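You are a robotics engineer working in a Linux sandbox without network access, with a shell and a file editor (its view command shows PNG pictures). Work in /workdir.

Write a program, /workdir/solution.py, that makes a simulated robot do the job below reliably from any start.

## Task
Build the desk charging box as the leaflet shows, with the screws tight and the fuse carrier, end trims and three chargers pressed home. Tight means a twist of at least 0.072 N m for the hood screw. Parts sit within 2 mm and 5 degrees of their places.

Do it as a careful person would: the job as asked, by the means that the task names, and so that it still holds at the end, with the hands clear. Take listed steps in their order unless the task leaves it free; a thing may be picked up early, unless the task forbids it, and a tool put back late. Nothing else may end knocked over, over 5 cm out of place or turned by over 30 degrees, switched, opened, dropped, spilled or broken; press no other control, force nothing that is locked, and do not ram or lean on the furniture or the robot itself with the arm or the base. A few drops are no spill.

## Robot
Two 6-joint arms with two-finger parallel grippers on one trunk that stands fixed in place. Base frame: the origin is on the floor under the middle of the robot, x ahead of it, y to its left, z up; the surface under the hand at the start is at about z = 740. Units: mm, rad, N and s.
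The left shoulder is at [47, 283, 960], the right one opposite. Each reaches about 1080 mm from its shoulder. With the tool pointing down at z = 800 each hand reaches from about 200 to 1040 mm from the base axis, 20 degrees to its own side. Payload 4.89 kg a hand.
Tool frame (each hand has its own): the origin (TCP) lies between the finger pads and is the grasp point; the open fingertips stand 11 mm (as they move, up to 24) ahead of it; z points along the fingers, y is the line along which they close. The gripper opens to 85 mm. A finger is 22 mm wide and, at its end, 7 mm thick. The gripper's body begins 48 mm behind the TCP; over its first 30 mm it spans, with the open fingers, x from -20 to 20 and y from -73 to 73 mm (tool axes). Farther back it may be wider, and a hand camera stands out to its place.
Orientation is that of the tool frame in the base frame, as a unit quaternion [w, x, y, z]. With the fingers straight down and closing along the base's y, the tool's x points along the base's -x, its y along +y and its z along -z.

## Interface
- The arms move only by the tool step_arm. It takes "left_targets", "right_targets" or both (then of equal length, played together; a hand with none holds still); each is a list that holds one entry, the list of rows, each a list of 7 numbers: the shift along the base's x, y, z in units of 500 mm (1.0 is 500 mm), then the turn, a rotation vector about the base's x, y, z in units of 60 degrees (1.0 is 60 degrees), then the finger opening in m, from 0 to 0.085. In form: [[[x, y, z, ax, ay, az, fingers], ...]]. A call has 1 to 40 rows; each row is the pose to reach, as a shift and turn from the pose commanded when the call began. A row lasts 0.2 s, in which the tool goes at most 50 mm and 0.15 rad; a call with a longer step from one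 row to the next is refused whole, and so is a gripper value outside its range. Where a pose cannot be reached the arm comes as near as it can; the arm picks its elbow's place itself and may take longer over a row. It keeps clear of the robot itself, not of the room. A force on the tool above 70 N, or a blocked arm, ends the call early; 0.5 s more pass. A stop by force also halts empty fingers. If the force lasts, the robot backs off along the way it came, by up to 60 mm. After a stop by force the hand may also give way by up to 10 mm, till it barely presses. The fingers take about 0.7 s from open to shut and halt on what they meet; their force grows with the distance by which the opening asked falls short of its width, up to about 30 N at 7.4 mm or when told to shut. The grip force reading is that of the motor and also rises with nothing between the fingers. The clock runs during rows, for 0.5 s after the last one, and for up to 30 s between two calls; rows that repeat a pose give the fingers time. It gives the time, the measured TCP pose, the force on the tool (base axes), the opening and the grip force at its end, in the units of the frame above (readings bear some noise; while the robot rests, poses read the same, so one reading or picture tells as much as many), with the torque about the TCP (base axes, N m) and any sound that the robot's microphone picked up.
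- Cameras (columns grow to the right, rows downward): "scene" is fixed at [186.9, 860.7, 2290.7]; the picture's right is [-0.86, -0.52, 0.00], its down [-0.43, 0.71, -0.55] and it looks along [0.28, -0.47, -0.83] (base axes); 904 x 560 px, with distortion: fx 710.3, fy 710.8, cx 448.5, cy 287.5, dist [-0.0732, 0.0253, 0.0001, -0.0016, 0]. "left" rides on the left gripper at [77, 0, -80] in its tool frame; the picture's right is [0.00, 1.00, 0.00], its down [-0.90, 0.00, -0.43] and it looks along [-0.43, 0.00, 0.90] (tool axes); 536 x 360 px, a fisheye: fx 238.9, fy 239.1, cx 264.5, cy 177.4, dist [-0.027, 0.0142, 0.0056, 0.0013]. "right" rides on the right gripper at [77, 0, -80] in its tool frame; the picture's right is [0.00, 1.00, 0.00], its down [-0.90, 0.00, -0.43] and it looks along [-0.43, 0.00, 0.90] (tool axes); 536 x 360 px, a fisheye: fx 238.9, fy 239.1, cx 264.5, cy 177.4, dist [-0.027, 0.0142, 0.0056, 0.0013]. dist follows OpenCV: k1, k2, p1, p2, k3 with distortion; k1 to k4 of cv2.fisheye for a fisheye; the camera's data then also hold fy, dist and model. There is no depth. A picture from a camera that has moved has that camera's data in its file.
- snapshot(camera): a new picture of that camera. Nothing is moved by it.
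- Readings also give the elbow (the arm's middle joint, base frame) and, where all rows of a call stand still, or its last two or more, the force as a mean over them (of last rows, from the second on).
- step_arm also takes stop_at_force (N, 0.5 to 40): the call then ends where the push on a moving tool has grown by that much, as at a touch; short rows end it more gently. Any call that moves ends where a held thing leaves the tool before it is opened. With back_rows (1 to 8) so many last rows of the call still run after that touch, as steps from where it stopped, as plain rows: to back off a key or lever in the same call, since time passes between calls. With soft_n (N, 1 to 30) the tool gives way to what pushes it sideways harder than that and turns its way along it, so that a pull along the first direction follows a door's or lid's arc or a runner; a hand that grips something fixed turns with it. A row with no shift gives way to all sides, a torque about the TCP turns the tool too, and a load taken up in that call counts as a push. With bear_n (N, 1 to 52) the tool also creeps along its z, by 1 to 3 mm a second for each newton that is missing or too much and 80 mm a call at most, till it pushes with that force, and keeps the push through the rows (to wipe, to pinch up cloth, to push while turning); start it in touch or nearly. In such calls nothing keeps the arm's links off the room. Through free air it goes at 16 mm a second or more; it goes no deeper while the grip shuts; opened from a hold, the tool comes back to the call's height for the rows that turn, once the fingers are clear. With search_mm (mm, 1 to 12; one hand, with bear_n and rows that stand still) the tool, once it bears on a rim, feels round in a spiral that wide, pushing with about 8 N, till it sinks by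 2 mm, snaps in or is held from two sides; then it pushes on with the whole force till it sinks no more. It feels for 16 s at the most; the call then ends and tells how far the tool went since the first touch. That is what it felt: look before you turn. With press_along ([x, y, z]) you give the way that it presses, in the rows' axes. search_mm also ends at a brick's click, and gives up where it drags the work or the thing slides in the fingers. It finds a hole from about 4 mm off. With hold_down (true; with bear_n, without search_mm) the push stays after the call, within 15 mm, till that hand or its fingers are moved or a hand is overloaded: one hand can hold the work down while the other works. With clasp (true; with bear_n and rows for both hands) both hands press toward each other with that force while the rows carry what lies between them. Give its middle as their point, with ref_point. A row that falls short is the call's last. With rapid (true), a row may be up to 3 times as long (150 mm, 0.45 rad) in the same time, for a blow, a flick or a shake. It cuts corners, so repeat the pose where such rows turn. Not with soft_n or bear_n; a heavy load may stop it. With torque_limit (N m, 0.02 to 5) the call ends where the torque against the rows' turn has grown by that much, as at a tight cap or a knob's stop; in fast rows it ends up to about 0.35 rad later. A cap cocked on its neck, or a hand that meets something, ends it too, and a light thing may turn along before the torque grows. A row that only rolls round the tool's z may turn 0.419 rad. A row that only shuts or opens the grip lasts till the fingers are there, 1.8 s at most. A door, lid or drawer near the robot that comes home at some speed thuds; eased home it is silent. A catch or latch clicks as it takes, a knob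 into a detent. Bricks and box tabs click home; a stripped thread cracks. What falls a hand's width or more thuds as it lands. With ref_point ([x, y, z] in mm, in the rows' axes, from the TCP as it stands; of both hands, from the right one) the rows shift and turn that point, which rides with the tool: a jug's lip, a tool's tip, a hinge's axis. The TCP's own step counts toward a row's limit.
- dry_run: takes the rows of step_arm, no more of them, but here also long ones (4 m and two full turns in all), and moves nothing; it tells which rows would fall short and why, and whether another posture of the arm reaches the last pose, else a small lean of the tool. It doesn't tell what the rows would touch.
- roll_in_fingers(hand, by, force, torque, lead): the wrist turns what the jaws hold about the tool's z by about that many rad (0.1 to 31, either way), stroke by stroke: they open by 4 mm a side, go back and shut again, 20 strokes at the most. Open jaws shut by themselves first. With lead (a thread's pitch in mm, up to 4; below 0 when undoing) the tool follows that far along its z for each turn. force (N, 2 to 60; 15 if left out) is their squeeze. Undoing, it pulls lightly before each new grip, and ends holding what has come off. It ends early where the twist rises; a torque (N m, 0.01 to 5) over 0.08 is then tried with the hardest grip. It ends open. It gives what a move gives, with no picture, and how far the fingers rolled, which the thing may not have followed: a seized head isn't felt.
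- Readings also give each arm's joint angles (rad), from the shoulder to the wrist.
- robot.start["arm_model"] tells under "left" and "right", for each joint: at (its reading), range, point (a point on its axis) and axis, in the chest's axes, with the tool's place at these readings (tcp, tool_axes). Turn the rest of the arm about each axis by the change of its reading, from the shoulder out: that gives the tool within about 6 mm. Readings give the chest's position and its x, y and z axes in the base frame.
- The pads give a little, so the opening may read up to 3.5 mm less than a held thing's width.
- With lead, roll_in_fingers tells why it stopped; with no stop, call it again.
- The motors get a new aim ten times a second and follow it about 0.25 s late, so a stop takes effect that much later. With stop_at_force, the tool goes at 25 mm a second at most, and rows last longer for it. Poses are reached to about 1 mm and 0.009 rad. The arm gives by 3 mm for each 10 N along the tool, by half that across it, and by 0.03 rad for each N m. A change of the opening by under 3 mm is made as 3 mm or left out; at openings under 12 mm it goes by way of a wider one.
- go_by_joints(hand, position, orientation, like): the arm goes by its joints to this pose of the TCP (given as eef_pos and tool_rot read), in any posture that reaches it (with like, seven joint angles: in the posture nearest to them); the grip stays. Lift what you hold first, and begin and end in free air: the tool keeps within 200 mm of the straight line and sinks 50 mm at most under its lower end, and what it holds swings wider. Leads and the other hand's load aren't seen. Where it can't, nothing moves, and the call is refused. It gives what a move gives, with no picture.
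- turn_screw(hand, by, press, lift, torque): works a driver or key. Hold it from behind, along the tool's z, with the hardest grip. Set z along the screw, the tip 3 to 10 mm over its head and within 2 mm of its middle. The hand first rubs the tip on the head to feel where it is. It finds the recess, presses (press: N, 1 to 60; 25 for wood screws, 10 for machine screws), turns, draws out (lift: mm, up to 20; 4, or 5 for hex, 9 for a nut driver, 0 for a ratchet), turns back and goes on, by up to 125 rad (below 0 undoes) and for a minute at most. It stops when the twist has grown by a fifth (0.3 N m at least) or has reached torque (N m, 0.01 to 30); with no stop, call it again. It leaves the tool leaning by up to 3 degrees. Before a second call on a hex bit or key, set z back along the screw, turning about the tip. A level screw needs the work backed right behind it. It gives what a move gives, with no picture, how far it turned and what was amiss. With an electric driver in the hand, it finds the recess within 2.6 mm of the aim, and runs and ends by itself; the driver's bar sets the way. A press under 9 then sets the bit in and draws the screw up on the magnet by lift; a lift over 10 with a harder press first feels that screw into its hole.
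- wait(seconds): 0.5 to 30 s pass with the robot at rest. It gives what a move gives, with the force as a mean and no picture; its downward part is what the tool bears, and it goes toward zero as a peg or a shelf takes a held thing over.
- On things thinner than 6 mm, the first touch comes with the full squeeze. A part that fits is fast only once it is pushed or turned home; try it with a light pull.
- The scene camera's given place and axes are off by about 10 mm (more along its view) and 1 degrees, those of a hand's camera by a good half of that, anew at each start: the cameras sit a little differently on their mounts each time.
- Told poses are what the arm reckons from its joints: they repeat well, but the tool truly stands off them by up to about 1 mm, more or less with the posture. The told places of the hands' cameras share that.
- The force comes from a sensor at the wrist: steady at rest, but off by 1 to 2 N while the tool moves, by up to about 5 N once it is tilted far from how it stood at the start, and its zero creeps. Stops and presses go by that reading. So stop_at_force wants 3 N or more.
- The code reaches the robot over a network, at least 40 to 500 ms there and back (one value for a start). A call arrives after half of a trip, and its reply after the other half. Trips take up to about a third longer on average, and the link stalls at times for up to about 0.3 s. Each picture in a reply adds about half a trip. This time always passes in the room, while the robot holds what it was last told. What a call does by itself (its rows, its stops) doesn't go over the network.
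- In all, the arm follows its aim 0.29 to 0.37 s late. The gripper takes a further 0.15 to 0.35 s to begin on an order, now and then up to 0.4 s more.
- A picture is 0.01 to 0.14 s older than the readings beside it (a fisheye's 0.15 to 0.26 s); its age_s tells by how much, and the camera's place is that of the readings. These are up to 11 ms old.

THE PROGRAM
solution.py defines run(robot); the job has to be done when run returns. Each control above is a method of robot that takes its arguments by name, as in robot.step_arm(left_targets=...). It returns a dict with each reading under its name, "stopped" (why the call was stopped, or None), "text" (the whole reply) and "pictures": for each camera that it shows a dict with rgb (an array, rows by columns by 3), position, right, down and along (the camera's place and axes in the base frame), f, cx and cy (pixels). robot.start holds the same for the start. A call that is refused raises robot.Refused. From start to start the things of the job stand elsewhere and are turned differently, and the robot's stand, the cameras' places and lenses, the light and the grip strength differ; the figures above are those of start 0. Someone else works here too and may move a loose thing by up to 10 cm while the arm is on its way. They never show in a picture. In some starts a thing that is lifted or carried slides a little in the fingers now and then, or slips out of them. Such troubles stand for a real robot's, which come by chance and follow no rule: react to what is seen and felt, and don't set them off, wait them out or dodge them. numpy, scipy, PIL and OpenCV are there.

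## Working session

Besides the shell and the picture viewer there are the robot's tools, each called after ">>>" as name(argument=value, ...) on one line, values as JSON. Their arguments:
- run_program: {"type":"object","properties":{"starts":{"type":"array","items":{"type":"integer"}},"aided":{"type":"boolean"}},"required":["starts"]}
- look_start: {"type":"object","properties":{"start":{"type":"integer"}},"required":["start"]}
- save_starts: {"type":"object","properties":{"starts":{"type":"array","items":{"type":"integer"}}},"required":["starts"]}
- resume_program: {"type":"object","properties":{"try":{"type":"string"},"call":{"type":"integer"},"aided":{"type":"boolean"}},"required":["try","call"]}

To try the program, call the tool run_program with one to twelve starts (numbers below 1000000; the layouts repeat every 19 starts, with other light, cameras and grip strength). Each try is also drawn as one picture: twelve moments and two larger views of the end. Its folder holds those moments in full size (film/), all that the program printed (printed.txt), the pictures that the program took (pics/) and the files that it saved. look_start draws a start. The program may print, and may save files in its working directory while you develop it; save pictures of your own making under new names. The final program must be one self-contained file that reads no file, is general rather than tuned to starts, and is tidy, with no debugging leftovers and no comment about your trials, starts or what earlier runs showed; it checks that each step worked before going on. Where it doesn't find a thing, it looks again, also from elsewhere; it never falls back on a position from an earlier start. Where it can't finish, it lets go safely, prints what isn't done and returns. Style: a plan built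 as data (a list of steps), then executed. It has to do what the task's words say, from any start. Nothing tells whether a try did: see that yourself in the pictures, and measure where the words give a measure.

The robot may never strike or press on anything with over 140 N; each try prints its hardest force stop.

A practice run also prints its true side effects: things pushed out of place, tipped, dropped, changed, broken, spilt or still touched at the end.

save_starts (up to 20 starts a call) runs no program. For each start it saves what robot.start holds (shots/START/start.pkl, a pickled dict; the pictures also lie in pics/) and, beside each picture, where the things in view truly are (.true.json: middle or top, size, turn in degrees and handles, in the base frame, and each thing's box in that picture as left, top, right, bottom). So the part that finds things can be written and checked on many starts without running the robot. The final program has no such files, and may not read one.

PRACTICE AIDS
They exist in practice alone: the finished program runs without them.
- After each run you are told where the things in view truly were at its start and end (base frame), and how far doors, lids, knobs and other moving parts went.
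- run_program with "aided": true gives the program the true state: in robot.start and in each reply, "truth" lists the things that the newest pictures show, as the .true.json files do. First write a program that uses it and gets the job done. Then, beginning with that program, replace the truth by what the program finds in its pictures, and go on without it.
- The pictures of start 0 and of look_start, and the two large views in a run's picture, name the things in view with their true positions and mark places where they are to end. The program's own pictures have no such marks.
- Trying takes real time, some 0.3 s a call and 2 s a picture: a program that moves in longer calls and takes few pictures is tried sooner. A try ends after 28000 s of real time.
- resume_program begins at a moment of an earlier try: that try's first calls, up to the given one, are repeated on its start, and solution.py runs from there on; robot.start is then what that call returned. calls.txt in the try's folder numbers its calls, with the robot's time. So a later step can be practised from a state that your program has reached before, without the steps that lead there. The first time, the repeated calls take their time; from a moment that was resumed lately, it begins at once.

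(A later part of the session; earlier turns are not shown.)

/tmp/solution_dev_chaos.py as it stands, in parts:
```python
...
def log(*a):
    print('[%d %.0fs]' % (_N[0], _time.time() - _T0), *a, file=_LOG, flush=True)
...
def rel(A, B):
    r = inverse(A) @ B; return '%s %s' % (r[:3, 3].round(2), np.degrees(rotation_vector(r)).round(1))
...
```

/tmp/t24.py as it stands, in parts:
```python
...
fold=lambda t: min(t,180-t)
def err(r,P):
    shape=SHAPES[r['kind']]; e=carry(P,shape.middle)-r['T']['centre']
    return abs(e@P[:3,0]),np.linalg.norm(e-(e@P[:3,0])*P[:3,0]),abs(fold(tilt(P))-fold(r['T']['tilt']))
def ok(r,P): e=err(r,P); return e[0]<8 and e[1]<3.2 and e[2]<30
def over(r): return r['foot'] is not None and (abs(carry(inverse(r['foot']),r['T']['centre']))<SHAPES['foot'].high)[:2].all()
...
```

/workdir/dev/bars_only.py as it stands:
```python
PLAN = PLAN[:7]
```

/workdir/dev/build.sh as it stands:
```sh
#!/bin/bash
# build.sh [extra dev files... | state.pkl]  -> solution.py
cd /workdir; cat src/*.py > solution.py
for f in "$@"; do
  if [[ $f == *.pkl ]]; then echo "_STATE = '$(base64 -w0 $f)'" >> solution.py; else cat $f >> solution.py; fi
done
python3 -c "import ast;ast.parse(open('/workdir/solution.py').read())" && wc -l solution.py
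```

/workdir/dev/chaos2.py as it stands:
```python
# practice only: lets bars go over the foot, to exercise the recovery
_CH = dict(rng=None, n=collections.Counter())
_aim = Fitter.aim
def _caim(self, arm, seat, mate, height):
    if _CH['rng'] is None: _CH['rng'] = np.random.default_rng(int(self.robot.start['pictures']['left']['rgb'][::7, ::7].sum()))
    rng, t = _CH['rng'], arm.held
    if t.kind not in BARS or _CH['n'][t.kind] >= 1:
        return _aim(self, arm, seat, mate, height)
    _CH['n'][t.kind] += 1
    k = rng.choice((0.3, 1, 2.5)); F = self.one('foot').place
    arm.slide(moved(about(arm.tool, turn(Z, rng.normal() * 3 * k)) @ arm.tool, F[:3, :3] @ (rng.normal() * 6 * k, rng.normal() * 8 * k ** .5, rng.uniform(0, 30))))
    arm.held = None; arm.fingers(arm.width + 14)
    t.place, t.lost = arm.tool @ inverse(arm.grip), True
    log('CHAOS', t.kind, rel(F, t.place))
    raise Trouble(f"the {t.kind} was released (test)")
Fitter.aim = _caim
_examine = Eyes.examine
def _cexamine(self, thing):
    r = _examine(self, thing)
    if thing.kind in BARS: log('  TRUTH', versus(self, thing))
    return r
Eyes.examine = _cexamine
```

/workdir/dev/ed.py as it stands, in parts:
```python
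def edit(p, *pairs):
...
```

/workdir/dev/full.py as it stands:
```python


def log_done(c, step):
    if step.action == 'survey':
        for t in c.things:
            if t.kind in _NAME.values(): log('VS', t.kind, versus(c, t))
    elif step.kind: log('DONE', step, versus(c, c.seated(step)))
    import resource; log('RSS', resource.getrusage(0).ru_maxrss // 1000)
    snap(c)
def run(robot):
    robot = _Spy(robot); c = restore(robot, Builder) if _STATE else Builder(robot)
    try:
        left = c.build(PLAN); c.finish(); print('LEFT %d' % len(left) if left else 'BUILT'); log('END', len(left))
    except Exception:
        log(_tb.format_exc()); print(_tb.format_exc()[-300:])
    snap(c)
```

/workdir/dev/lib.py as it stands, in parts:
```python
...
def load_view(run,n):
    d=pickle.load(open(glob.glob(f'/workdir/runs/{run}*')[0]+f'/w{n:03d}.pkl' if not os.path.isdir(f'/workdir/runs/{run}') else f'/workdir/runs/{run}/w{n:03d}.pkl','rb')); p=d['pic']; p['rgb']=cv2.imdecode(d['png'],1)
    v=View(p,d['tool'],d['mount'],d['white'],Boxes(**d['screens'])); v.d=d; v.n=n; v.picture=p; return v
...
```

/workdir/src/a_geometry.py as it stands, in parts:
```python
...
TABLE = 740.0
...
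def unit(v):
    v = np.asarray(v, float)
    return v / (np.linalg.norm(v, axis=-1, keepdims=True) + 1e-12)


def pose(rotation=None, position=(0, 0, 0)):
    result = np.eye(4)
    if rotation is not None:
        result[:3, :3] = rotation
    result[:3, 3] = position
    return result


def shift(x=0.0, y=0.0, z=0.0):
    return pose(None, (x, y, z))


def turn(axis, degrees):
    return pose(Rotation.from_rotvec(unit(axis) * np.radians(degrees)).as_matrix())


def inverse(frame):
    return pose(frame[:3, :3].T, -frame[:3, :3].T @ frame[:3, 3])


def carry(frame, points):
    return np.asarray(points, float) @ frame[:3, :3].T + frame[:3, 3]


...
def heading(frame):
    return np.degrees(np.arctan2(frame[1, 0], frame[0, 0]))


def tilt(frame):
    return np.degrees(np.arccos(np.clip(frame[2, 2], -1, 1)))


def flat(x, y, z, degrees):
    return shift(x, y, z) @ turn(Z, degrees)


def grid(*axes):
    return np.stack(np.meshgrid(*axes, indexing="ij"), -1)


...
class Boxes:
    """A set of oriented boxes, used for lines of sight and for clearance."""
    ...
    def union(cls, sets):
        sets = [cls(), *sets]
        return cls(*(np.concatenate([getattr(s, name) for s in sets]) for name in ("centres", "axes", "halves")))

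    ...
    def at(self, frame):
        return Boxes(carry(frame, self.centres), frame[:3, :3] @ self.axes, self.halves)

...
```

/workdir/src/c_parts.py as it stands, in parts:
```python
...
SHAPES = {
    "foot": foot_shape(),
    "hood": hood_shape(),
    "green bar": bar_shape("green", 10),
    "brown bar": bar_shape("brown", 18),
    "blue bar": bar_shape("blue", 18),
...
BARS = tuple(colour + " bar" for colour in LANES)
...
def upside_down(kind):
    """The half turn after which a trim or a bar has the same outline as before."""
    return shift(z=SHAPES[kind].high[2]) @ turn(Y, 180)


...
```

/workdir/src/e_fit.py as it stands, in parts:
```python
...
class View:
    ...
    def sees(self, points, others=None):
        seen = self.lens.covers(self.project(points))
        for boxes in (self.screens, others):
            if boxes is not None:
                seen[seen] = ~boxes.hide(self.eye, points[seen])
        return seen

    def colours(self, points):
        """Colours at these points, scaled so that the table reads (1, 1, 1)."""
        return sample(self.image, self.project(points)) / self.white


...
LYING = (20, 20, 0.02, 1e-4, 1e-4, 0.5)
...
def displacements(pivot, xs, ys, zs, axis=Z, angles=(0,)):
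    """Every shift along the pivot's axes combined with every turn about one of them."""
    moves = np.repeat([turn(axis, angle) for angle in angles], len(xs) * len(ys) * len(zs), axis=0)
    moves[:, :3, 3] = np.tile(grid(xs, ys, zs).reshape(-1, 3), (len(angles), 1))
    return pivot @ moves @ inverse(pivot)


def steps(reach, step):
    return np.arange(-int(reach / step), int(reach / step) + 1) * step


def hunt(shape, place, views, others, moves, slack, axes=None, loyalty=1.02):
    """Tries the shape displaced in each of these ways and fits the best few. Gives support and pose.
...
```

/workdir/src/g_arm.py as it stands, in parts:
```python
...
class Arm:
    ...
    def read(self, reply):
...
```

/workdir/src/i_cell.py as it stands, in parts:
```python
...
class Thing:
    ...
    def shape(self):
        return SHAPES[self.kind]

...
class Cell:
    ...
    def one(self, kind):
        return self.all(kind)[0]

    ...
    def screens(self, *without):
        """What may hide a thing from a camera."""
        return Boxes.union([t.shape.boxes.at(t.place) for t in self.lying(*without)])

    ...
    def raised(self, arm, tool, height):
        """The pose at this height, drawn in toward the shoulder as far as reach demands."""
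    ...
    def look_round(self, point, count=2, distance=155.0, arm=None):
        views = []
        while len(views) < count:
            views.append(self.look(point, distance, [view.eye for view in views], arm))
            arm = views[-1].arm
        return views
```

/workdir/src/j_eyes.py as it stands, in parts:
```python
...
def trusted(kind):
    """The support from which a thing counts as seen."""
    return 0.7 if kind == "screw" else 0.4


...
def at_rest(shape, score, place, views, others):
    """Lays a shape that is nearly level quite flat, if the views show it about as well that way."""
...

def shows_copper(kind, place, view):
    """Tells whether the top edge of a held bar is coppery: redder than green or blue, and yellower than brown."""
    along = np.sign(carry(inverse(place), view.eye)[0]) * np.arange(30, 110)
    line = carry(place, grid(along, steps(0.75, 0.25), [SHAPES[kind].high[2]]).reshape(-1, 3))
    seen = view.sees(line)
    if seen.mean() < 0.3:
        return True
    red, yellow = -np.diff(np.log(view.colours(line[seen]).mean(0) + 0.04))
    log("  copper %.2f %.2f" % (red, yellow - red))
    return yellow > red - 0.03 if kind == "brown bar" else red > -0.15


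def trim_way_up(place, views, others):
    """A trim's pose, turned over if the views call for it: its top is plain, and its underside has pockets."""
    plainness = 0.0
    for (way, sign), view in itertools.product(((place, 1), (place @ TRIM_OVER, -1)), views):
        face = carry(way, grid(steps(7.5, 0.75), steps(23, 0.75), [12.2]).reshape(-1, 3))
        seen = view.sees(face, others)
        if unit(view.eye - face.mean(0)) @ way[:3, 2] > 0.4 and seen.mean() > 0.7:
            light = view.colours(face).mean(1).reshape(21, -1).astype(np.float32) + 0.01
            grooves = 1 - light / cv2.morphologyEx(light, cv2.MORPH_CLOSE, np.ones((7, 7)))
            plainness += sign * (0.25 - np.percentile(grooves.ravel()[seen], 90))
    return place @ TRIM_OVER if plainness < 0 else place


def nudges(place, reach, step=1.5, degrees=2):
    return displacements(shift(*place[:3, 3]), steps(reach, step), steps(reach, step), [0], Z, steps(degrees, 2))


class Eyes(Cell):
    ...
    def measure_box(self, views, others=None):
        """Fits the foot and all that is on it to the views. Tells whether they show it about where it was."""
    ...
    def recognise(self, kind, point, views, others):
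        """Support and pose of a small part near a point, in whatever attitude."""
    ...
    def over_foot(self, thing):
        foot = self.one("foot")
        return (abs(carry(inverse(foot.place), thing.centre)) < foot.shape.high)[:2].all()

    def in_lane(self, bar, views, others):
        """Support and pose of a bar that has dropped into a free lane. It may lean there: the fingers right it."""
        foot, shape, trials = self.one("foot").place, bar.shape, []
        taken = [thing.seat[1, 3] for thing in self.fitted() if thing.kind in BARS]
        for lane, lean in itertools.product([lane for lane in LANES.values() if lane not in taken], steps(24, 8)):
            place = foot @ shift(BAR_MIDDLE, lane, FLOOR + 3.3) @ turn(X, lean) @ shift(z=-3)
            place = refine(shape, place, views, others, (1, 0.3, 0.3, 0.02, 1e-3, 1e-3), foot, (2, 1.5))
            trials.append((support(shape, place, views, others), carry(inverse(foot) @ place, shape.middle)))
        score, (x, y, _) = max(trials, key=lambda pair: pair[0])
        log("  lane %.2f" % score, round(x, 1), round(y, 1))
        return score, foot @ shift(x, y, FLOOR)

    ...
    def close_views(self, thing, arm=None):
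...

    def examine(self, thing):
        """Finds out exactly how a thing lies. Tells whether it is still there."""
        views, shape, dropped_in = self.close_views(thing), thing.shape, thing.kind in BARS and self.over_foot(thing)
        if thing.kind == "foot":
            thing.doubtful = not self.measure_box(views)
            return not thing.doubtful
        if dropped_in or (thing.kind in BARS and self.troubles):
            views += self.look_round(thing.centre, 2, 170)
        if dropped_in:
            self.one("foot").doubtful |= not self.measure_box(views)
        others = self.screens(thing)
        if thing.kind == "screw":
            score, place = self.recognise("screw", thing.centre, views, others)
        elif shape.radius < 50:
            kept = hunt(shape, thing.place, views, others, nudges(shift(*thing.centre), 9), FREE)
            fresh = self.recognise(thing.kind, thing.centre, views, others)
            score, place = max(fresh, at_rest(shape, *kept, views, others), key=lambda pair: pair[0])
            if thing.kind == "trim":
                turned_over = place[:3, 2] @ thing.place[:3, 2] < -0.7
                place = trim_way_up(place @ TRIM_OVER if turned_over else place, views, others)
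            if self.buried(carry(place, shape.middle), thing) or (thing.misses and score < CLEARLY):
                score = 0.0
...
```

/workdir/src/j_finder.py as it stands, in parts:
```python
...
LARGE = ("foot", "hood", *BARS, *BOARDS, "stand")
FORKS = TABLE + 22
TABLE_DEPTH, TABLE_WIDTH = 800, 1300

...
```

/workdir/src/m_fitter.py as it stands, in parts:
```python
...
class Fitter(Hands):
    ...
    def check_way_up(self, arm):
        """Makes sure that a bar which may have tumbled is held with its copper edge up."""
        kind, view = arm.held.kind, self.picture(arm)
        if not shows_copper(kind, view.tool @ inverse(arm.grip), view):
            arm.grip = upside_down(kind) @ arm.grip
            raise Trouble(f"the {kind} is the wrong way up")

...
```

```bash
cd /workdir && cat > /tmp/e3.py <<'EOF'
exec(open('/workdir/dev/ed.py').read())
edit('src/j_eyes.py',
("""def shows_copper(""",
'''def bar_at_rest(shape, place, views, others):
    """Support and pose of a bar near a pose: on an edge or on a side, level or with one end raised."""
    along, aside = place[:3, 0], unit(np.cross(Z, place[:3, 0]))
    upright = pose(np.column_stack([along, aside, np.cross(along, aside)]), carry(place, shape.middle))
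    trials = []
    for roll in range(0, 360, 90):
        way = upright @ turn(X, roll) @ shift(*-shape.middle)
        for leans, reach in ((np.degrees(steps(12, 3) / shape.radius), 9), ([0], 12)):
            pivot = flat(*carry(way, shape.middle), heading(way))
            moves = displacements(pivot, [0], steps(reach, 1.5), steps(reach, 1.5), Y, leans)
            score, way = hunt(shape, way, views, others, moves, (5, 5, 5, 1e-3, 0.05, 0.05), pivot)
        trials.append(at_rest(shape, score, way, views, others))
    score, place = max(trials, key=lambda pair: pair[0])
    return hunt(shape, place, views, others, nudges(shift(*carry(place, shape.middle)), 12), LYING)


def shows_copper('''),
("LANES.values() if lane not in taken], steps(24, 8)):", "LANES.values() if lane not in taken], steps(48, 8)):"),
("""    def examine(self, thing):
""",
'''    def examine_bar(self, bar, views):
        """Support and pose of a bar. One that may have tumbled is looked at from more sides."""
        others, foot, dropped_in = self.screens(bar), self.one("foot"), self.over_foot(bar)
        score, place = hunt(bar.shape, bar.place, views, others, nudges(shift(*bar.centre), 9), LYING)
        if score > trusted(bar.kind) and tilt(place) < 3 and abs(place[2, 3] - FORKS) < 1 and not dropped_in:
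            return score, place
        views = views + self.look_round(bar.centre, 2, 170)
        if dropped_in:
            foot.doubtful |= not self.measure_box(views)
            others = self.screens(bar)
        score, place = bar_at_rest(bar.shape, place, views, others)
        log("  free %.2f" % score, rel(foot.place, place))
        lane = self.in_lane(bar, views, others) if dropped_in else (0.0, None)
        return lane if lane[0] > 0.8 * score else (score, place)

    def examine(self, thing):
'''),
(("""        views, shape, dropped_in = self.close_views(thing)""", """            score, place = self.recognise("screw", thing.centre, views, others)
"""),
"""        views, shape, others = self.close_views(thing), thing.shape, self.screens(thing)
        if thing.kind == "foot":
            thing.doubtful = not self.measure_box(views)
            return not thing.doubtful
        if thing.kind in BARS:
            score, place = self.examine_bar(thing, views)
        elif thing.kind == "screw":
            score, place = self.recognise("screw", thing.centre, views, others)
"""),
("""            if dropped_in:
                log("  free %.2f" % score, rel(self.one("foot").place, place))
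                lane = self.in_lane(thing, views, others)
                score, place = lane if lane[0] > 0.8 * score else (score, place)
""", ""))
edit('src/j_finder.py', ("FORKS = TABLE + 22\n", ""))
EOF
cat dev/ed.py; grep -n "^TABLE\|^BOARD\|BOARD =" src/*.py
```

```text
def edit(p, *pairs):
    p='/workdir/'+p; s=open(p).read()
    for a,b in pairs:
        if isinstance(a,tuple):
            i=s.index(a[0]); j=s.index(a[1],i+1) if a[1] else len(s); s=s[:i]+b+s[j:]
        else:
            assert s.count(a)>=1,(p,a); s=s.replace(a,b)
    open(p,'w').write(s)
src/a_geometry.py:16:TABLE = 740.0
src/a_geometry.py:17:BOARD = 752.0
src/c_parts.py:101:BOARDS = ("bar board", "module board", "tray")
src/i_cell.py:6:TABLE_TOP = Boxes.spanning([(0, 2000, -1500, 1500, TABLE - 100, TABLE)])
src/j_finder.py:11:TABLE_DEPTH, TABLE_WIDTH = 800, 1300
```

```bash
cd /workdir && python3 - <<'EOF'
s=open('/tmp/e3.py').read()
s=s.replace('''        elif thing.kind == "screw":
            score, place = self.recognise("screw", thing.centre, views, others)
"""),''','''        elif thing.kind == "screw":
"""),''')
s+='''edit('src/a_geometry.py', ("BOARD = 752.0\\n", "BOARD = 752.0\\nFORKS = 762.0       # where a bar rests in the forks of its board\\n"))\n'''
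open('/tmp/e3.py','w').write(s)
EOF
python3 /tmp/e3.py; sed -n 10,24p src/a_geometry.py; sed -n '/def examine(self/,/def confirm/p' src/j_eyes.py
cat > /tmp/t26.py <<'EOF'
__name__='x'
exec(open('/tmp/t24.py').read())
log=lambda *a:None
k=int(sys.argv[1]); c=collections.Counter()
for r in [r for r in R if len(r['ns'])==4 and (not over(r) or r['run'][-3:] in ('120','114','118','121'))][k::2]:
    V=[load_view(r['run'],n) for n in r['ns']]; th=V[-1].d['things']; shape=SHAPES[r['kind']]
    others=Boxes.union([SHAPES[q].boxes.at(p) for q,p in th if q!=r['kind']])
    t=time.time(); s,P=bar_at_rest(shape,hunt(shape,r['P0'],V,others,nudges(shift(*carry(r['P0'],shape.middle)),9),LYING)[1],V,others)
    flip=abs(tilt(P)-r['T']['tilt'])>120
    c[over(r),ok(r,P),flip]+=1
    if not ok(r,P) or flip: print(r['run'],r['kind'],over(r),r['T']['tilt'],'%.2f'%s,np.round(err(r,P),1),flip,'%.0fs'%(time.time()-t),flush=True)
print(c)
EOF
export OMP_NUM_THREADS=1; timeout 500 python3 /tmp/t26.py 0 & timeout 500 python3 /tmp/t26.py 1; wait
```

```text
import cv2
import numpy as np
from scipy import ndimage
from scipy.spatial.transform import Rotation

TABLE = 740.0
BOARD = 752.0
FORKS = 762.0       # where a bar rests in the forks of its board
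X, Y, Z = np.eye(3)


class Trouble(Exception):
    """A step did not work out."""

    def examine(self, thing):
        """Finds out exactly how a thing lies. Tells whether it is still there."""
        views, shape, others = self.close_views(thing), thing.shape, self.screens(thing)
        if thing.kind == "foot":
            thing.doubtful = not self.measure_box(views)
            return not thing.doubtful
        if thing.kind in BARS:
            score, place = self.examine_bar(thing, views)
        elif thing.kind == "screw":
            score, place = self.recognise("screw", thing.centre, views, others)
        elif shape.radius < 50:
            kept = hunt(shape, thing.place, views, others, nudges(shift(*thing.centre), 9), FREE)
            fresh = self.recognise(thing.kind, thing.centre, views, others)
            score, place = max(fresh, at_rest(shape, *kept, views, others), key=lambda pair: pair[0])
            if thing.kind == "trim":
                turned_over = place[:3, 2] @ thing.place[:3, 2] < -0.7
                place = trim_way_up(place @ TRIM_OVER if turned_over else place, views, others)
            if self.buried(carry(place, shape.middle), thing) or (thing.misses and score < CLEARLY):
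                score = 0.0
        else:
            place = hunt(shape, thing.place, views, others, nudges(shift(*thing.centre), 9), LYING)[1]
            score, place = best_way_round(shape, place, views, others, LYING, 2 // len(shape.twins))
            if score < 0.5:
                score, place = if_better(shape, score, place, views, others)
        log("examine", thing.kind, "%.2f" % score, desc(place))
        seen = score > trusted(thing.kind) * (0.9 ** self.troubles if thing.kind in BARS else 1)
        if seen:
            thing.place, thing.doubtful = place, False
        return seen

    def confirm(self, thing, view):
041_start114 brown bar True 0 0.70 [0. 0. 0.] True 5s
041_start118 blue bar True 39 0.57 [ 5.6  5.8 51. ] False 5s
041_start118 blue bar True 0 0.54 [0.  0.6 0. ] True 5s
041_start121 green bar True 8 0.42 [3.6 3.5 3.4] False 5s
041_start121 green bar True 101 0.39 [ 1.   9.1 11. ] False 5s
042_start120 green bar True 8 0.29 [ 5.8 17.8  8. ] False 5s
042_start120 green bar True 8 0.35 [5.4 5.5 6.6] False 5s
042_start120 green bar True 8 0.62 [35.2 33.  82. ] False 2s
042_start120 green bar True 8 0.24 [28.9 27.2  8. ] False 3s
042_start120 brown bar True 30 0.46 [ 1.1  4.6 28.1] False 5s
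042_start123 green bar False 0 0.50 [0.6 0.6 0. ] True 4s
041_start114 green bar True 0 0.60 [0.1 0.8 0. ] True 5s
041_start118 blue bar True 0 0.54 [9.3 1.2 0. ] False 4s
041_start121 green bar True 8 0.61 [ 0.9 28.9 82. ] False 5s
041_start121 brown bar True 0 0.56 [10.6 13.2  0. ] False 5s
041_start121 green bar True 101 0.45 [ 0.8  3.6 11. ] False 5s
042_start118 brown bar True 0 0.56 [1.1 1.  0. ] True 5s
042_start118 green bar True 29 0.49 [ 0.7  0.8 61. ] False 5s
042_start120 green bar True 8 0.31 [ 5.3 20.6  8. ] False 6s
042_start120 green bar True 8 0.30 [ 0.5 19.4 82. ] False 6s
042_start120 green bar True 8 0.49 [23.1 33.  82. ] False 4s
042_start120 green bar True 8 0.39 [ 7.1 17.   8. ] False 6s
Counter({(np.False_, np.True_, np.False_): 17, (np.True_, np.False_, np.False_): 7, (np.True_, np.True_, np.False_): 5, (np.True_, np.True_, np.True_): 3})
Counter({(np.False_, np.True_, np.False_): 14, (np.True_, np.False_, np.False_): 10, (np.True_, np.True_, np.False_): 7, (np.True_, np.True_, np.True_): 1, (np.False_, np.True_, np.True_): 1})
```

```bash
cd /workdir && cat > /tmp/e4.py <<'EOF'
exec(open('/workdir/dev/ed.py').read())
edit('src/j_eyes.py',
(("def shows_copper(", "def trim_way_up("),
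'''def copper_sign(kind, place, view, others=None):
    """1 if a bar's top edge is coppery (redder than green or blue, yellower than brown), -1 if not, 0 if hidden."""
    along = np.sign(carry(inverse(place), view.eye)[0]) * np.arange(30, 110)
    line = carry(place, grid(along, steps(0.75, 0.25), [SHAPES[kind].high[2] + 0.1]).reshape(-1, 3))
    seen = view.sees(line, others)
    if seen.mean() < 0.3:
        return 0
    red, yellow = -np.diff(np.log(view.colours(line[seen]).mean(0) + 0.04))
    log("  copper %.2f %.2f" % (red, yellow - red))
    return 1 if (yellow > red - 0.03 if kind == "brown bar" else red > -0.15) else -1


def bar_way_up(kind, place, views, others):
    """A bar's pose, turned over if the views show its copper on the opposite edge."""
    votes = 0.0
    for (way, sign), view in itertools.product(((place, 1), (place @ upside_down(kind), -1)), views):
        facing = unit(carry(inverse(way), view.eye)[1:])[1]
        if facing > 0.45:
            votes += sign * facing * copper_sign(kind, way, view, others)
    log("  votes %.1f" % votes)
    return place @ upside_down(kind) if votes < 0 else place


'''),
("""        return lane if lane[0] > 0.8 * score else (score, place)
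""","""        return lane if lane[0] > 0.8 * score else (score, bar_way_up(bar.kind, place, views, others))
"""))
edit('src/m_fitter.py', ("if not shows_copper(kind, view.tool @ inverse(arm.grip), view):", "if copper_sign(kind, view.tool @ inverse(arm.grip), view) < 0:"))
EOF
python3 /tmp/e4.py; cat > /tmp/t27.py <<'EOF'
__name__='x'
exec(open('/tmp/t24.py').read())
L=[]
log=lambda *a:L.append(a[0])
c=collections.Counter()
for r in R:
    P=max(r['new'][0],key=lambda c:c['s'])['P']
    if not ok(r,P): continue
    V=[load_view(r['run'],n) for n in r['ns']]; th=V[-1].d['things']
    others=Boxes.union([SHAPES[q].boxes.at(p) for q,p in th if q!=r['kind']])
    L.clear(); Q=bar_way_up(r['kind'],P,V,others)
    edge=fold(r['T']['tilt'])<45
    if edge:
        f=lambda P:bool(abs(tilt(P)-r['T']['tilt'])>120); c[len(V),'edge',f(P),f(Q)]+=1
        if f(Q): print(r['run'],r['kind'],r['ns'],r['T']['tilt'],L)
    else:
        c[len(V),'flat',not np.allclose(P,Q)]+=1
        if len(V)==4 and not np.allclose(P,Q): print('flat flip',r['run'],r['kind'],r['ns'],L)
print(c)
EOF
python3 /tmp/t27.py
```

```text
040_start126 green bar [55, 56] 24 ['  copper -0.20 0.45', '  copper -0.29 0.70', '  votes -1.4']
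040_start126 green bar [70, 71] 25 ['  copper -0.15 0.42', '  copper -0.30 0.69', '  votes -1.4']
040_start126 green bar [85, 86] 25 ['  copper -0.20 0.47', '  copper -0.28 0.67', '  votes -1.4']
flat flip 041_start122 brown bar [72, 73, 74, 75] ['  copper 0.34 0.04', '  copper 0.37 0.24', '  copper 0.35 0.04', '  votes -0.6']
flat flip 041_start122 brown bar [91, 92, 93, 94] ['  copper 0.35 0.03', '  copper 0.33 0.15', '  copper 0.33 0.08', '  votes -0.5']
flat flip 041_start122 brown bar [110, 111, 112, 113] ['  copper 0.37 0.17', '  copper 0.44 -0.01', '  copper 0.27 0.22', '  votes -2.0']
flat flip 042_start119 brown bar [128, 129, 130, 131] ['  copper 0.34 -0.03', '  copper 0.31 0.25', '  copper 0.30 0.21', '  votes -1.8']
flat flip 042_start119 brown bar [152, 153, 154, 155] ['  copper 0.26 -0.10', '  copper 0.27 0.01', '  copper 0.24 -0.03', '  votes -0.9']
flat flip 042_start126 brown bar [117, 118, 119, 120] ['  copper 0.29 -0.10', '  copper 0.22 -0.10', '  copper 0.31 0.04', '  votes -2.0']
040_start126 green bar [88, 89] 25 ['  copper -0.19 0.46', '  copper -0.34 0.75', '  votes -1.4']
flat flip 041_start119 blue bar [126, 127, 128, 129] ['  copper -0.33 -0.16', '  copper -0.36 -0.14', '  votes -1.2']
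flat flip 041_start119 blue bar [156, 157, 158, 159] ['  copper -0.35 -0.15', '  copper -0.41 -0.11', '  copper 0.09 -0.01', '  votes -1.9']
flat flip 041_start122 brown bar [76, 77, 78, 79] ['  copper 0.37 0.07', '  copper 0.39 0.15', '  copper 0.27 0.13', '  copper 0.35 0.05', '  votes -1.0']
flat flip 041_start122 brown bar [87, 88, 89, 90] ['  copper 0.37 0.05', '  copper 0.34 0.16', '  copper 0.35 0.05', '  votes -0.6']
flat flip 041_start122 brown bar [95, 96, 97, 98] ['  copper 0.41 0.04', '  copper 0.35 0.06', '  votes -0.2']
flat flip 041_start122 brown bar [106, 107, 108, 109] ['  copper 0.38 0.13', '  copper 0.39 0.05', '  copper 0.39 0.02', '  votes -0.5']
flat flip 042_start119 brown bar [132, 133, 134, 135] ['  copper 0.39 0.06', '  copper 0.33 0.02', '  copper 0.35 -0.01', '  votes -0.5']
042_start120 green bar [100, 101, 102, 103] 8 ['  copper -0.01 0.26', '  copper -0.88 1.62', '  copper -0.84 1.56', '  copper -0.24 0.71', '  votes -1.8']
flat flip 042_start120 blue bar [144, 145, 146, 147] ['  copper -0.27 -0.16', '  copper 0.15 -0.23', '  votes -1.5']
flat flip 042_start122 green bar [62, 63, 64, 65] ['  copper -0.39 0.70', '  copper 0.06 0.46', '  copper -0.05 0.52', '  votes -1.9']
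flat flip 042_start126 brown bar [109, 110, 111, 112] ['  copper 0.30 -0.08', '  copper 0.30 0.02', '  copper 0.27 -0.01', '  votes -1.7']
Counter({(4, 'edge', False, False): 48, (2, 'edge', False, False): 24, (2, 'flat', True): 20, (4, 'flat', True): 16, (4, 'flat', False): 14, (4, 'edge', True, False): 11, (2, 'edge', True, False): 7, (2, 'flat', False): 6, (2, 'edge', False, True): 4, (4, 'edge', False, True): 1})
```

```bash
cd /workdir && cat > /tmp/e5.py <<'EOF'
exec(open('/workdir/dev/ed.py').read())
edit('src/j_eyes.py',
(("def copper_sign(", "def trim_way_up("),
'''def copper(kind, place, views, others=None):
    """Above 0 if a bar's top edge is coppery (redder than green or blue, yellower than brown); 0 if it is hidden."""
    hues = []
    for view in views:
        along = np.sign(carry(inverse(place), view.eye)[0]) * np.arange(30, 110)
        line = carry(place, grid(along, steps(0.75, 0.25), [SHAPES[kind].high[2] + 0.1]).reshape(-1, 3))
        seen = view.sees(line, others)
        if seen.mean() > 0.3:
            red, yellow = -np.diff(np.log(view.colours(line[seen]).mean(0) + 0.04))
            hues.append(yellow - red + 0.03 if kind == "brown bar" else red + 0.15)
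    log("  copper", np.round(hues, 2))
    return np.mean(hues or [0.0])


def bar_way_up(kind, place, views, others):
    """A bar's pose, turned over if the views show its copper on the opposite edge."""
    def evidence(way):
        return copper(kind, way, [view for view in views if unit(carry(inverse(way), view.eye)[1:])[1] > 0.45], others)

    return max(place, place @ upside_down(kind), key=evidence)


'''))
edit('src/m_fitter.py', ("if copper_sign(kind, view.tool @ inverse(arm.grip), view) < 0:", "if copper(kind, view.tool @ inverse(arm.grip), [view]) < 0:"))
EOF
python3 /tmp/e5.py; sed -i 's/L.append(a\[0\])/L.append(a[1])/; s/if len(V)==4 and not np.allclose(P,Q): print(.*/if len(V)==4: print("flat",r["run"],r["kind"],r["ns"][0],L,"copper side",(Q[:2,2]).round(1))/' /tmp/t27.py; python3 /tmp/t27.py | sed 's/array//g' | sort
```

```text
040_start126 green bar [55, 56] 24 [([-0.05, -0.14], dtype=float32), ([], dtype=float64)]
040_start126 green bar [70, 71] 25 [([-0.  , -0.15], dtype=float32), ([], dtype=float64)]
040_start126 green bar [85, 86] 25 [([-0.05, -0.13], dtype=float32), ([], dtype=float64)]
040_start126 green bar [88, 89] 25 [([-0.04, -0.19], dtype=float32), ([], dtype=float64)]
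042_start120 green bar [100, 101, 102, 103] 8 [([ 0.14, -0.73, -0.69, -0.09], dtype=float32), ([], dtype=float64)]
Counter({(4, 'edge', False, False): 48, (2, 'edge', False, False): 24, (2, 'flat', True): 20, (4, 'flat', False): 15, (4, 'flat', True): 15, (4, 'edge', True, False): 11, (2, 'edge', True, False): 7, (2, 'flat', False): 6, (2, 'edge', False, True): 4, (4, 'edge', False, True): 1})
flat 041_start119 blue bar 126 [([-0.18, -0.21], dtype=float32), ([], dtype=float64)] copper side [ 1.  -0.3]
flat 041_start119 blue bar 130 [([], dtype=float64), ([-0.25, -0.22], dtype=float32)] copper side [ 1.  -0.3]
flat 041_start119 blue bar 134 [([0.49], dtype=float32), ([-0.18], dtype=float32)] copper side [ 1.  -0.3]
flat 041_start119 blue bar 141 [([], dtype=float64), ([-0.2 , -0.2 , -0.21, -0.22], dtype=float32)] copper side [ 1.  -0.3]
flat 041_start119 blue bar 145 [([0.21], dtype=float32), ([-0.2], dtype=float32)] copper side [ 1.  -0.3]
flat 041_start119 blue bar 149 [([0.38], dtype=float32), ([-0.2 , -0.27], dtype=float32)] copper side [ 1.  -0.3]
flat 041_start119 blue bar 156 [([-0.2 , -0.26], dtype=float32), ([0.24], dtype=float32)] copper side [ 1.  -0.3]
flat 041_start119 blue bar 160 [([0.44], dtype=float32), ([-0.25, -0.23], dtype=float32)] copper side [ 1.  -0.3]
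flat 041_start119 blue bar 164 [([], dtype=float64), ([-0.2 , -0.23, -0.21], dtype=float32)] copper side [ 1.  -0.3]
flat 041_start120 brown bar 88 [([0.11], dtype=float32), ([-0.12, -0.12], dtype=float32)] copper side [1.  0.1]
flat 041_start120 green bar 53 [([0.06], dtype=float32), ([-0.42, -0.57], dtype=float32)] copper side [-0.9 -0.3]
flat 041_start122 brown bar 102 [([ 0.12, -0.01,  0.03], dtype=float32), ([0.13], dtype=float32)] copper side [0.9 0.5]
flat 041_start122 brown bar 106 [([0.16], dtype=float32), ([0.08, 0.05], dtype=float32)] copper side [0.9 0.5]
flat 041_start122 brown bar 110 [([], dtype=float64), ([0.2 , 0.02, 0.25], dtype=float32)] copper side [0.9 0.5]
flat 041_start122 brown bar 72 [([0.07], dtype=float32), ([0.27, 0.07], dtype=float32)] copper side [0.9 0.5]
flat 041_start122 brown bar 76 [([0.1], dtype=float32), ([0.18, 0.16, 0.08], dtype=float32)] copper side [0.9 0.5]
flat 041_start122 brown bar 87 [([0.08], dtype=float32), ([0.19, 0.08], dtype=float32)] copper side [0.9 0.5]
flat 041_start122 brown bar 91 [([0.06], dtype=float32), ([0.18, 0.11], dtype=float32)] copper side [0.9 0.5]
flat 041_start122 brown bar 95 [([0.07], dtype=float32), ([0.09], dtype=float32)] copper side [-0.9 -0.5]
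flat 042_start119 brown bar 128 [([-0.], dtype=float32), ([0.28, 0.24], dtype=float32)] copper side [-1.   0.3]
flat 042_start119 brown bar 132 [([0.09], dtype=float32), ([0.05, 0.02], dtype=float32)] copper side [-1.   0.3]
flat 042_start119 brown bar 136 [([0.04, 0.05], dtype=float32), ([0.], dtype=float32)] copper side [-1.   0.3]
flat 042_start119 brown bar 144 [([], dtype=float64), ([], dtype=float64)] copper side [ 1.  -0.3]
flat 042_start119 brown bar 152 [([-0.07], dtype=float32), ([ 0.04, -0.  ], dtype=float32)] copper side [ 0.9 -0.4]
flat 042_start120 blue bar 144 [([-0.12], dtype=float32), ([0.3], dtype=float32)] copper side [1.  0.2]
flat 042_start122 green bar 53 [([], dtype=float64), ([-0.51, -0.35], dtype=float32)] copper side [0.9 0.4]
flat 042_start122 green bar 62 [([-0.24], dtype=float32), ([0.21, 0.1 ], dtype=float32)] copper side [-0.9 -0.4]
flat 042_start122 green bar 72 [([0.28, 0.25, 0.27], dtype=float32), ([], dtype=float64)] copper side [1. 0.]
flat 042_start126 brown bar 109 [([-0.05], dtype=float32), ([0.05, 0.02], dtype=float32)] copper side [ 1.  -0.3]
flat 042_start126 brown bar 117 [([-0.07, -0.07], dtype=float32), ([0.07], dtype=float32)] copper side [ 1.  -0.3]
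```

```bash
cd /workdir && dev/build.sh dev/hooks.py dev/full.py dev/chaos2.py dev/bars_only.py
```

```text
3169 solution.py
```

>>> run_program(starts=[119,120,122,123,125,127], aided=true)

```text
start 119: the program ran to its end; ended at 1432 s after 576 calls; force stops 0; side effects: none; picture: runs/044_start119/film.png
truly, at the start (base frame, mm): charging box foot middle [526.0, 99.0, 762.0], turned 73.0 degrees; green busbar middle [697.0, 85.0, 767.0], turned -90.0 degrees; brown busbar middle [733.0, 85.0, 771.0], turned -90.0 degrees; blue busbar middle [769.0, 85.0, 771.0], turned -90.0 degrees; fuse block middle [584.0, 521.0, 765.0], turned -133.0 degrees; switch module middle [842.0, 322.0, 768.0], turned -119.0 degrees; socket module middle [795.0, 495.0, 772.0], turned -90.0 degrees; socket module middle [795.0, 430.0, 772.0], turned -90.0 degrees; socket module middle [620.0, 445.0, 772.0], turned -90.0 degrees; usb module middle [695.0, 380.0, 772.0], turned -90.0 degrees; window hood middle [833.0, 85.0, 775.0], turned -90.0 degrees; fuse carrier middle [673.0, 336.0, 758.0], turned -91.0 degrees; hood screw middle [590.0, -180.0, 760.0], turned -90.0 degrees; hood screw middle [590.0, -214.0, 760.0], turned -90.0 degrees; hood screw middle [590.0, -248.0, 760.0], turned -90.0 degrees; hood screw middle [558.0, -381.0, 743.0], turned -89.0 degrees
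truly, at the end (base frame, mm): charging box foot middle [526.0, 99.0, 762.0], turned 73.0 degrees; green busbar middle [537.0, 132.0, 753.0], turned -107.0 degrees; brown busbar middle [449.0, 341.0, 749.0], turned 90.0 degrees; blue busbar middle [494.0, 160.0, 753.0], turned -84.0 degrees; fuse block middle [584.0, 521.0, 765.0], turned -133.0 degrees; switch module middle [842.0, 322.0, 768.0], turned -119.0 degrees; socket module middle [795.0, 495.0, 772.0], turned -90.0 degrees; socket module middle [795.0, 430.0, 772.0], turned -90.0 degrees; socket module middle [620.0, 445.0, 772.0], turned -90.0 degrees; usb module middle [695.0, 380.0, 772.0], turned -90.0 degrees; window hood middle [833.0, 85.0, 775.0], turned -90.0 degrees; fuse carrier middle [673.0, 336.0, 758.0], turned -91.0 degrees; end trim middle [647.0, -200.0, 758.0], turned 0.0 degrees; end trim middle [647.0, -295.0, 758.0], turned 0.0 degrees; cube charger middle [727.0, -192.0, 778.0], turned -90.0 degrees; cube charger middle [727.0, -260.0, 778.0], turned -90.0 degrees
truly, parts that move: way bar (green end pushed in: it drives in; red: o slides from -5 (shut) to 5 (open) mm: 5 at the start, 5 to 5 on the way, 5 at the end
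fit green bar: the green bar was released (test)
fit brown bar: the brown bar was released (test)
fit brown bar: the fingers met something on their way to the brown bar
fit brown bar: the fingers do not get at the brown bar
fit brown bar: the fingers did not close on the brown bar
fit blue bar: the blue bar was released (test)
fit blue bar: the box does not show where it was
fit blue bar: the foot does not show clearly
fit blue bar: the foot does not show clearly
fit blue bar: the box does not show where it was
fit blue bar: the box does not show where it was
fit blue bar: the box does not show where it was
fit blue bar: the foot does not show clearly
fit blue bar: the foot does not show clearly
fit blue bar: the box does not show where it was
LEFT 2

start 120: the program ran to its end; ended at 854 s after 370 calls; force stops 0; side effects: none; picture: runs/044_start120/film.png
truly, at the start (base frame, mm): charging box foot middle [557.0, -35.0, 762.0], turned -85.0 degrees; green busbar middle [697.0, -15.0, 767.0], turned -90.0 degrees; brown busbar middle [733.0, -15.0, 771.0], turned -90.0 degrees; blue busbar middle [769.0, -15.0, 771.0], turned -90.0 degrees; fuse block middle [584.0, 356.0, 765.0], turned -36.0 degrees; switch module middle [706.0, 433.0, 768.0], turned -154.0 degrees; socket module middle [811.0, 419.0, 772.0], turned 44.0 degrees; socket module middle [795.0, 330.0, 772.0], turned -90.0 degrees; socket module middle [795.0, 265.0, 772.0], turned -90.0 degrees; usb module middle [702.0, 293.0, 772.0], turned 99.0 degrees; window hood middle [833.0, -15.0, 775.0], turned -90.0 degrees; fuse carrier middle [695.0, 206.0, 746.0], turned 103.0 degrees; hood screw middle [594.0, -459.0, 755.0], turned 114.0 degrees; end trim middle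 [647.0, -300.0, 758.0], turned 0.0 degrees; end trim middle [647.0, -395.0, 758.0], turned 0.0 degrees; cube charger middle [727.0, -292.0, 778.0], turned -90.0 degrees
truly, at the end (base frame, mm): charging box foot middle [557.0, -35.0, 762.0], turned -85.0 degrees; green busbar middle [560.0, -69.0, 753.0], turned -85.0 degrees; brown busbar middle [548.0, -70.0, 757.0], turned -85.0 degrees; blue busbar middle [573.0, -68.0, 757.0], turned -85.0 degrees; fuse block middle [584.0, 356.0, 765.0], turned -36.0 degrees; switch module middle [706.0, 433.0, 768.0], turned -154.0 degrees; socket module middle [811.0, 419.0, 772.0], turned 44.0 degrees; socket module middle [795.0, 330.0, 772.0], turned -90.0 degrees; socket module middle [766.0, 262.0, 772.0], turned -100.0 degrees; usb module middle [702.0, 293.0, 772.0], turned 99.0 degrees; window hood middle [833.0, -15.0, 775.0], turned -90.0 degrees; fuse carrier middle [695.0, 206.0, 746.0], turned 103.0 degrees; end trim middle [647.0, -300.0, 758.0], turned 0.0 degrees; end trim middle [647.0, -395.0, 758.0], turned 0.0 degrees; cube charger middle [727.0, -292.0, 778.0], turned -90.0 degrees; cube charger middle [727.0, -360.0, 778.0], turned -90.0 degrees
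fit green bar: the green bar was released (test)
fit brown bar: the brown bar was released (test)
fit blue bar: the blue bar was released (test)
BUILT

start 122: the program ran to its end; ended at 806 s after 316 calls; force stops 0; side effects: none; picture: runs/044_start122/film.png
truly, at the start (base frame, mm): charging box foot middle [520.0, 78.0, 762.0], turned -62.0 degrees; green busbar middle [697.0, 85.0, 767.0], turned -90.0 degrees; brown busbar middle [733.0, 85.0, 771.0], turned -90.0 degrees; blue busbar middle [769.0, 85.0, 771.0], turned -90.0 degrees; fuse block middle [626.0, 488.0, 765.0], turned -15.0 degrees; switch module middle [728.0, 494.0, 774.0], turned 130.0 degrees; socket module middle [795.0, 495.0, 772.0], turned -90.0 degrees; socket module middle [845.0, 431.0, 766.0], turned -70.0 degrees; socket module middle [760.0, 299.0, 767.0], turned -90.0 degrees; usb module middle [576.0, 396.0, 772.0], turned -26.0 degrees; window hood middle [833.0, 85.0, 775.0], turned -90.0 degrees; fuse carrier middle [611.0, 307.0, 746.0], turned -120.0 degrees; hood screw middle [557.0, -201.0, 748.0], turned -126.0 degrees; hood screw middle [590.0, -248.0, 760.0], turned -90.0 degrees; hood screw middle [595.0, -341.0, 756.0], turned 160.0 degrees; end trim middle [647.0, -200.0, 758.0], turned 0.0 degrees
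truly, at the end (base frame, mm): charging box foot middle [520.0, 78.0, 762.0], turned -62.0 degrees; green busbar middle [536.0, 48.0, 753.0], turned -62.0 degrees; brown busbar middle [525.0, 42.0, 757.0], turned -62.0 degrees; blue busbar middle [547.0, 53.0, 757.0], turned -62.0 degrees; fuse block middle [626.0, 488.0, 765.0], turned -15.0 degrees; switch module middle [728.0, 494.0, 774.0], turned 130.0 degrees; socket module middle [795.0, 495.0, 772.0], turned -90.0 degrees; socket module middle [845.0, 431.0, 766.0], turned -70.0 degrees; socket module middle [760.0, 299.0, 767.0], turned -90.0 degrees; usb module middle [576.0, 396.0, 772.0], turned -26.0 degrees; window hood middle [833.0, 85.0, 775.0], turned -90.0 degrees; fuse carrier middle [611.0, 307.0, 746.0], turned -120.0 degrees; end trim middle [647.0, -200.0, 758.0], turned 0.0 degrees; end trim middle [659.0, -275.0, 758.0], turned 25.0 degrees; cube charger middle [727.0, -192.0, 778.0], turned -90.0 degrees; cube charger middle [727.0, -260.0, 778.0], turned -90.0 degrees
fit green bar: the green bar was released (test)
fit brown bar: the brown bar was released (test)
fit blue bar: the blue bar was released (test)
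BUILT

start 123: the program ran to its end; ended at 1031 s after 459 calls; force stops 0; side effects: none; picture: runs/044_start123/film.png
truly, at the start (base frame, mm): charging box foot middle [623.0, -61.0, 762.0], turned -90.0 degrees; green busbar middle [747.0, -65.0, 767.0], turned -90.0 degrees; brown busbar middle [783.0, -65.0, 771.0], turned -90.0 degrees; blue busbar middle [819.0, -65.0, 771.0], turned -90.0 degrees; fuse block middle [813.0, 292.0, 765.0], turned -18.0 degrees; switch module middle [711.0, 315.0, 774.0], turned 3.0 degrees; socket module middle [775.0, 389.0, 766.0], turned 150.0 degrees; socket module middle [766.0, 210.0, 772.0], turned -57.0 degrees; socket module middle [845.0, 180.0, 772.0], turned -73.0 degrees; usb module middle [606.0, 198.0, 766.0], turned 46.0 degrees; window hood middle [873.0, -83.0, 775.0], turned 90.0 degrees; fuse carrier middle [669.0, 160.0, 746.0], turned 60.0 degrees; hood screw middle [640.0, -330.0, 760.0], turned -90.0 degrees; hood screw middle [604.0, -323.0, 743.0], turned 178.0 degrees; hood screw middle [640.0, -398.0, 760.0], turned -90.0 degrees; hood screw middle [597.0, -520.0, 743.0], turned -160.0 degrees
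truly, at the end (base frame, mm): charging box foot middle [623.0, -61.0, 762.0], turned -90.0 degrees; green busbar middle [623.0, -96.0, 753.0], turned -90.0 degrees; brown busbar middle [611.0, -96.0, 757.0], turned -90.0 degrees; blue busbar middle [636.0, -95.0, 757.0], turned 90.0 degrees; fuse block middle [813.0, 292.0, 765.0], turned -18.0 degrees; switch module middle [711.0, 315.0, 774.0], turned 3.0 degrees; socket module middle [775.0, 389.0, 766.0], turned 150.0 degrees; socket module middle [766.0, 210.0, 772.0], turned -57.0 degrees; socket module middle [845.0, 180.0, 772.0], turned -73.0 degrees; usb module middle [606.0, 198.0, 766.0], turned 46.0 degrees; window hood middle [873.0, -83.0, 775.0], turned 90.0 degrees; fuse carrier middle [669.0, 160.0, 746.0], turned 60.0 degrees; end trim middle [697.0, -350.0, 758.0], turned 0.0 degrees; end trim middle [697.0, -445.0, 758.0], turned 0.0 degrees; cube charger middle [777.0, -342.0, 778.0], turned -90.0 degrees; cube charger middle [777.0, -410.0, 778.0], turned -90.0 degrees
fit green bar: the green bar was released (test)
fit green bar: the fingers did not close on the green bar
fit brown bar: the brown bar was released (test)
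fit brown bar: the brown bar left the fingers
fit brown bar: the fingers did not close on the brown bar
fit blue bar: the blue bar left the fingers
fit blue bar: the blue bar was released (test)
BUILT

start 125: the program ran to its end; ended at 1012 s after 417 calls; force stops 0; side effects: none; picture: runs/044_start125/film.png
truly, at the start (base frame, mm): charging box foot middle [541.0, -56.0, 762.0], turned 118.0 degrees; green busbar middle [697.0, -65.0, 767.0], turned -90.0 degrees; brown busbar middle [733.0, -65.0, 771.0], turned -90.0 degrees; blue busbar middle [769.0, -65.0, 771.0], turned -90.0 degrees; fuse block middle [670.0, 296.0, 765.0], turned -23.0 degrees; switch module middle [706.0, 407.0, 768.0], turned -101.0 degrees; socket module middle [819.0, 395.0, 766.0], turned -41.0 degrees; socket module middle [878.0, 293.0, 762.0], turned 178.0 degrees; socket module middle [567.0, 318.0, 772.0], turned -43.0 degrees; usb module middle [677.0, 224.0, 772.0], turned 35.0 degrees; window hood middle [824.0, 42.0, 775.0], turned -88.0 degrees; fuse carrier middle [615.0, 205.0, 758.0], turned -73.0 degrees; hood screw middle [573.0, -343.0, 760.0], turned -80.0 degrees; hood screw middle [579.0, -377.0, 760.0], turned -80.0 degrees; hood screw middle [585.0, -410.0, 760.0], turned -80.0 degrees; hood screw middle [589.0, -496.0, 755.0], turned -99.0 degrees
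truly, at the end (base frame, mm): charging box foot middle [541.0, -56.0, 762.0], turned 118.0 degrees; green busbar middle [525.0, -27.0, 753.0], turned -62.0 degrees; brown busbar middle [535.0, -21.0, 757.0], turned 118.0 degrees; blue busbar middle [514.0, -33.0, 757.0], turned 118.0 degrees; fuse block middle [670.0, 296.0, 765.0], turned -23.0 degrees; switch module middle [706.0, 407.0, 768.0], turned -101.0 degrees; socket module middle [819.0, 395.0, 766.0], turned -41.0 degrees; socket module middle [878.0, 293.0, 762.0], turned 178.0 degrees; socket module middle [567.0, 318.0, 772.0], turned -43.0 degrees; usb module middle [677.0, 224.0, 772.0], turned 35.0 degrees; window hood middle [824.0, 42.0, 775.0], turned -88.0 degrees; fuse carrier middle [615.0, 205.0, 758.0], turned -76.0 degrees; hood screw middle [573.0, -343.0, 760.0], turned -80.0 degrees; hood screw middle [579.0, -377.0, 760.0], turned -80.0 degrees; hood screw middle [585.0, -410.0, 760.0], turned -80.0 degrees; hood screw middle [589.0, -496.0, 755.0], turned -99.0 degrees
fit green bar: the green bar was released (test)
fit brown bar: the brown bar was released (test)
fit brown bar: the fingers met something on their way to the brown bar
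fit blue bar: the blue bar was released (test)
fit blue bar: the blue bar left the fingers
BUILT

start 127: the program ran to its end; ended at 968 s after 367 calls; force stops 0; side effects: none; picture: runs/044_start127/film.png
truly, at the start (base frame, mm): charging box foot middle [590.0, -44.0, 762.0], turned 99.0 degrees; green busbar middle [797.0, -65.0, 767.0], turned -90.0 degrees; brown busbar middle [833.0, -65.0, 771.0], turned -90.0 degrees; blue busbar middle [869.0, -65.0, 771.0], turned -90.0 degrees; fuse block middle [654.0, 304.0, 761.0], turned -173.0 degrees; switch module middle [866.0, 268.0, 774.0], turned -18.0 degrees; socket module middle [706.0, 390.0, 766.0], turned -128.0 degrees; socket module middle [792.0, 260.0, 772.0], turned 125.0 degrees; socket module middle [900.0, 185.0, 772.0], turned -61.0 degrees; usb module middle [746.0, 98.0, 760.0], turned 91.0 degrees; window hood middle [933.0, -65.0, 775.0], turned -90.0 degrees; fuse carrier middle [691.0, 156.0, 746.0], turned 38.0 degrees; hood screw middle [690.0, -330.0, 760.0], turned -90.0 degrees; hood screw middle [690.0, -364.0, 760.0], turned -90.0 degrees; hood screw middle [690.0, -398.0, 760.0], turned -90.0 degrees; hood screw middle [783.0, -517.0, 748.0], turned -74.0 degrees
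truly, at the end (base frame, mm): charging box foot middle [590.0, -44.0, 762.0], turned 99.0 degrees; green busbar middle [585.0, -11.0, 753.0], turned -81.0 degrees; brown busbar middle [598.0, -9.0, 757.0], turned 98.0 degrees; blue busbar middle [573.0, -12.0, 757.0], turned -82.0 degrees; fuse block middle [654.0, 304.0, 761.0], turned -173.0 degrees; switch module middle [866.0, 268.0, 774.0], turned -18.0 degrees; socket module middle [706.0, 390.0, 766.0], turned -128.0 degrees; socket module middle [792.0, 260.0, 772.0], turned 125.0 degrees; socket module middle [900.0, 185.0, 772.0], turned -61.0 degrees; usb module middle [691.0, 80.0, 760.0], turned 91.0 degrees; window hood middle [933.0, -65.0, 775.0], turned -90.0 degrees; fuse carrier middle [691.0, 156.0, 746.0], turned 38.0 degrees; hood screw middle [690.0, -330.0, 760.0], turned -90.0 degrees; hood screw middle [690.0, -364.0, 760.0], turned -90.0 degrees; hood screw middle [690.0, -398.0, 760.0], turned -90.0 degrees; end trim middle [744.0, -338.0, 758.0], turned -97.0 degrees
fit green bar: the green bar was released (test)
fit brown bar: the brown bar was released (test)
fit blue bar: the blue bar was released (test)
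BUILT
```

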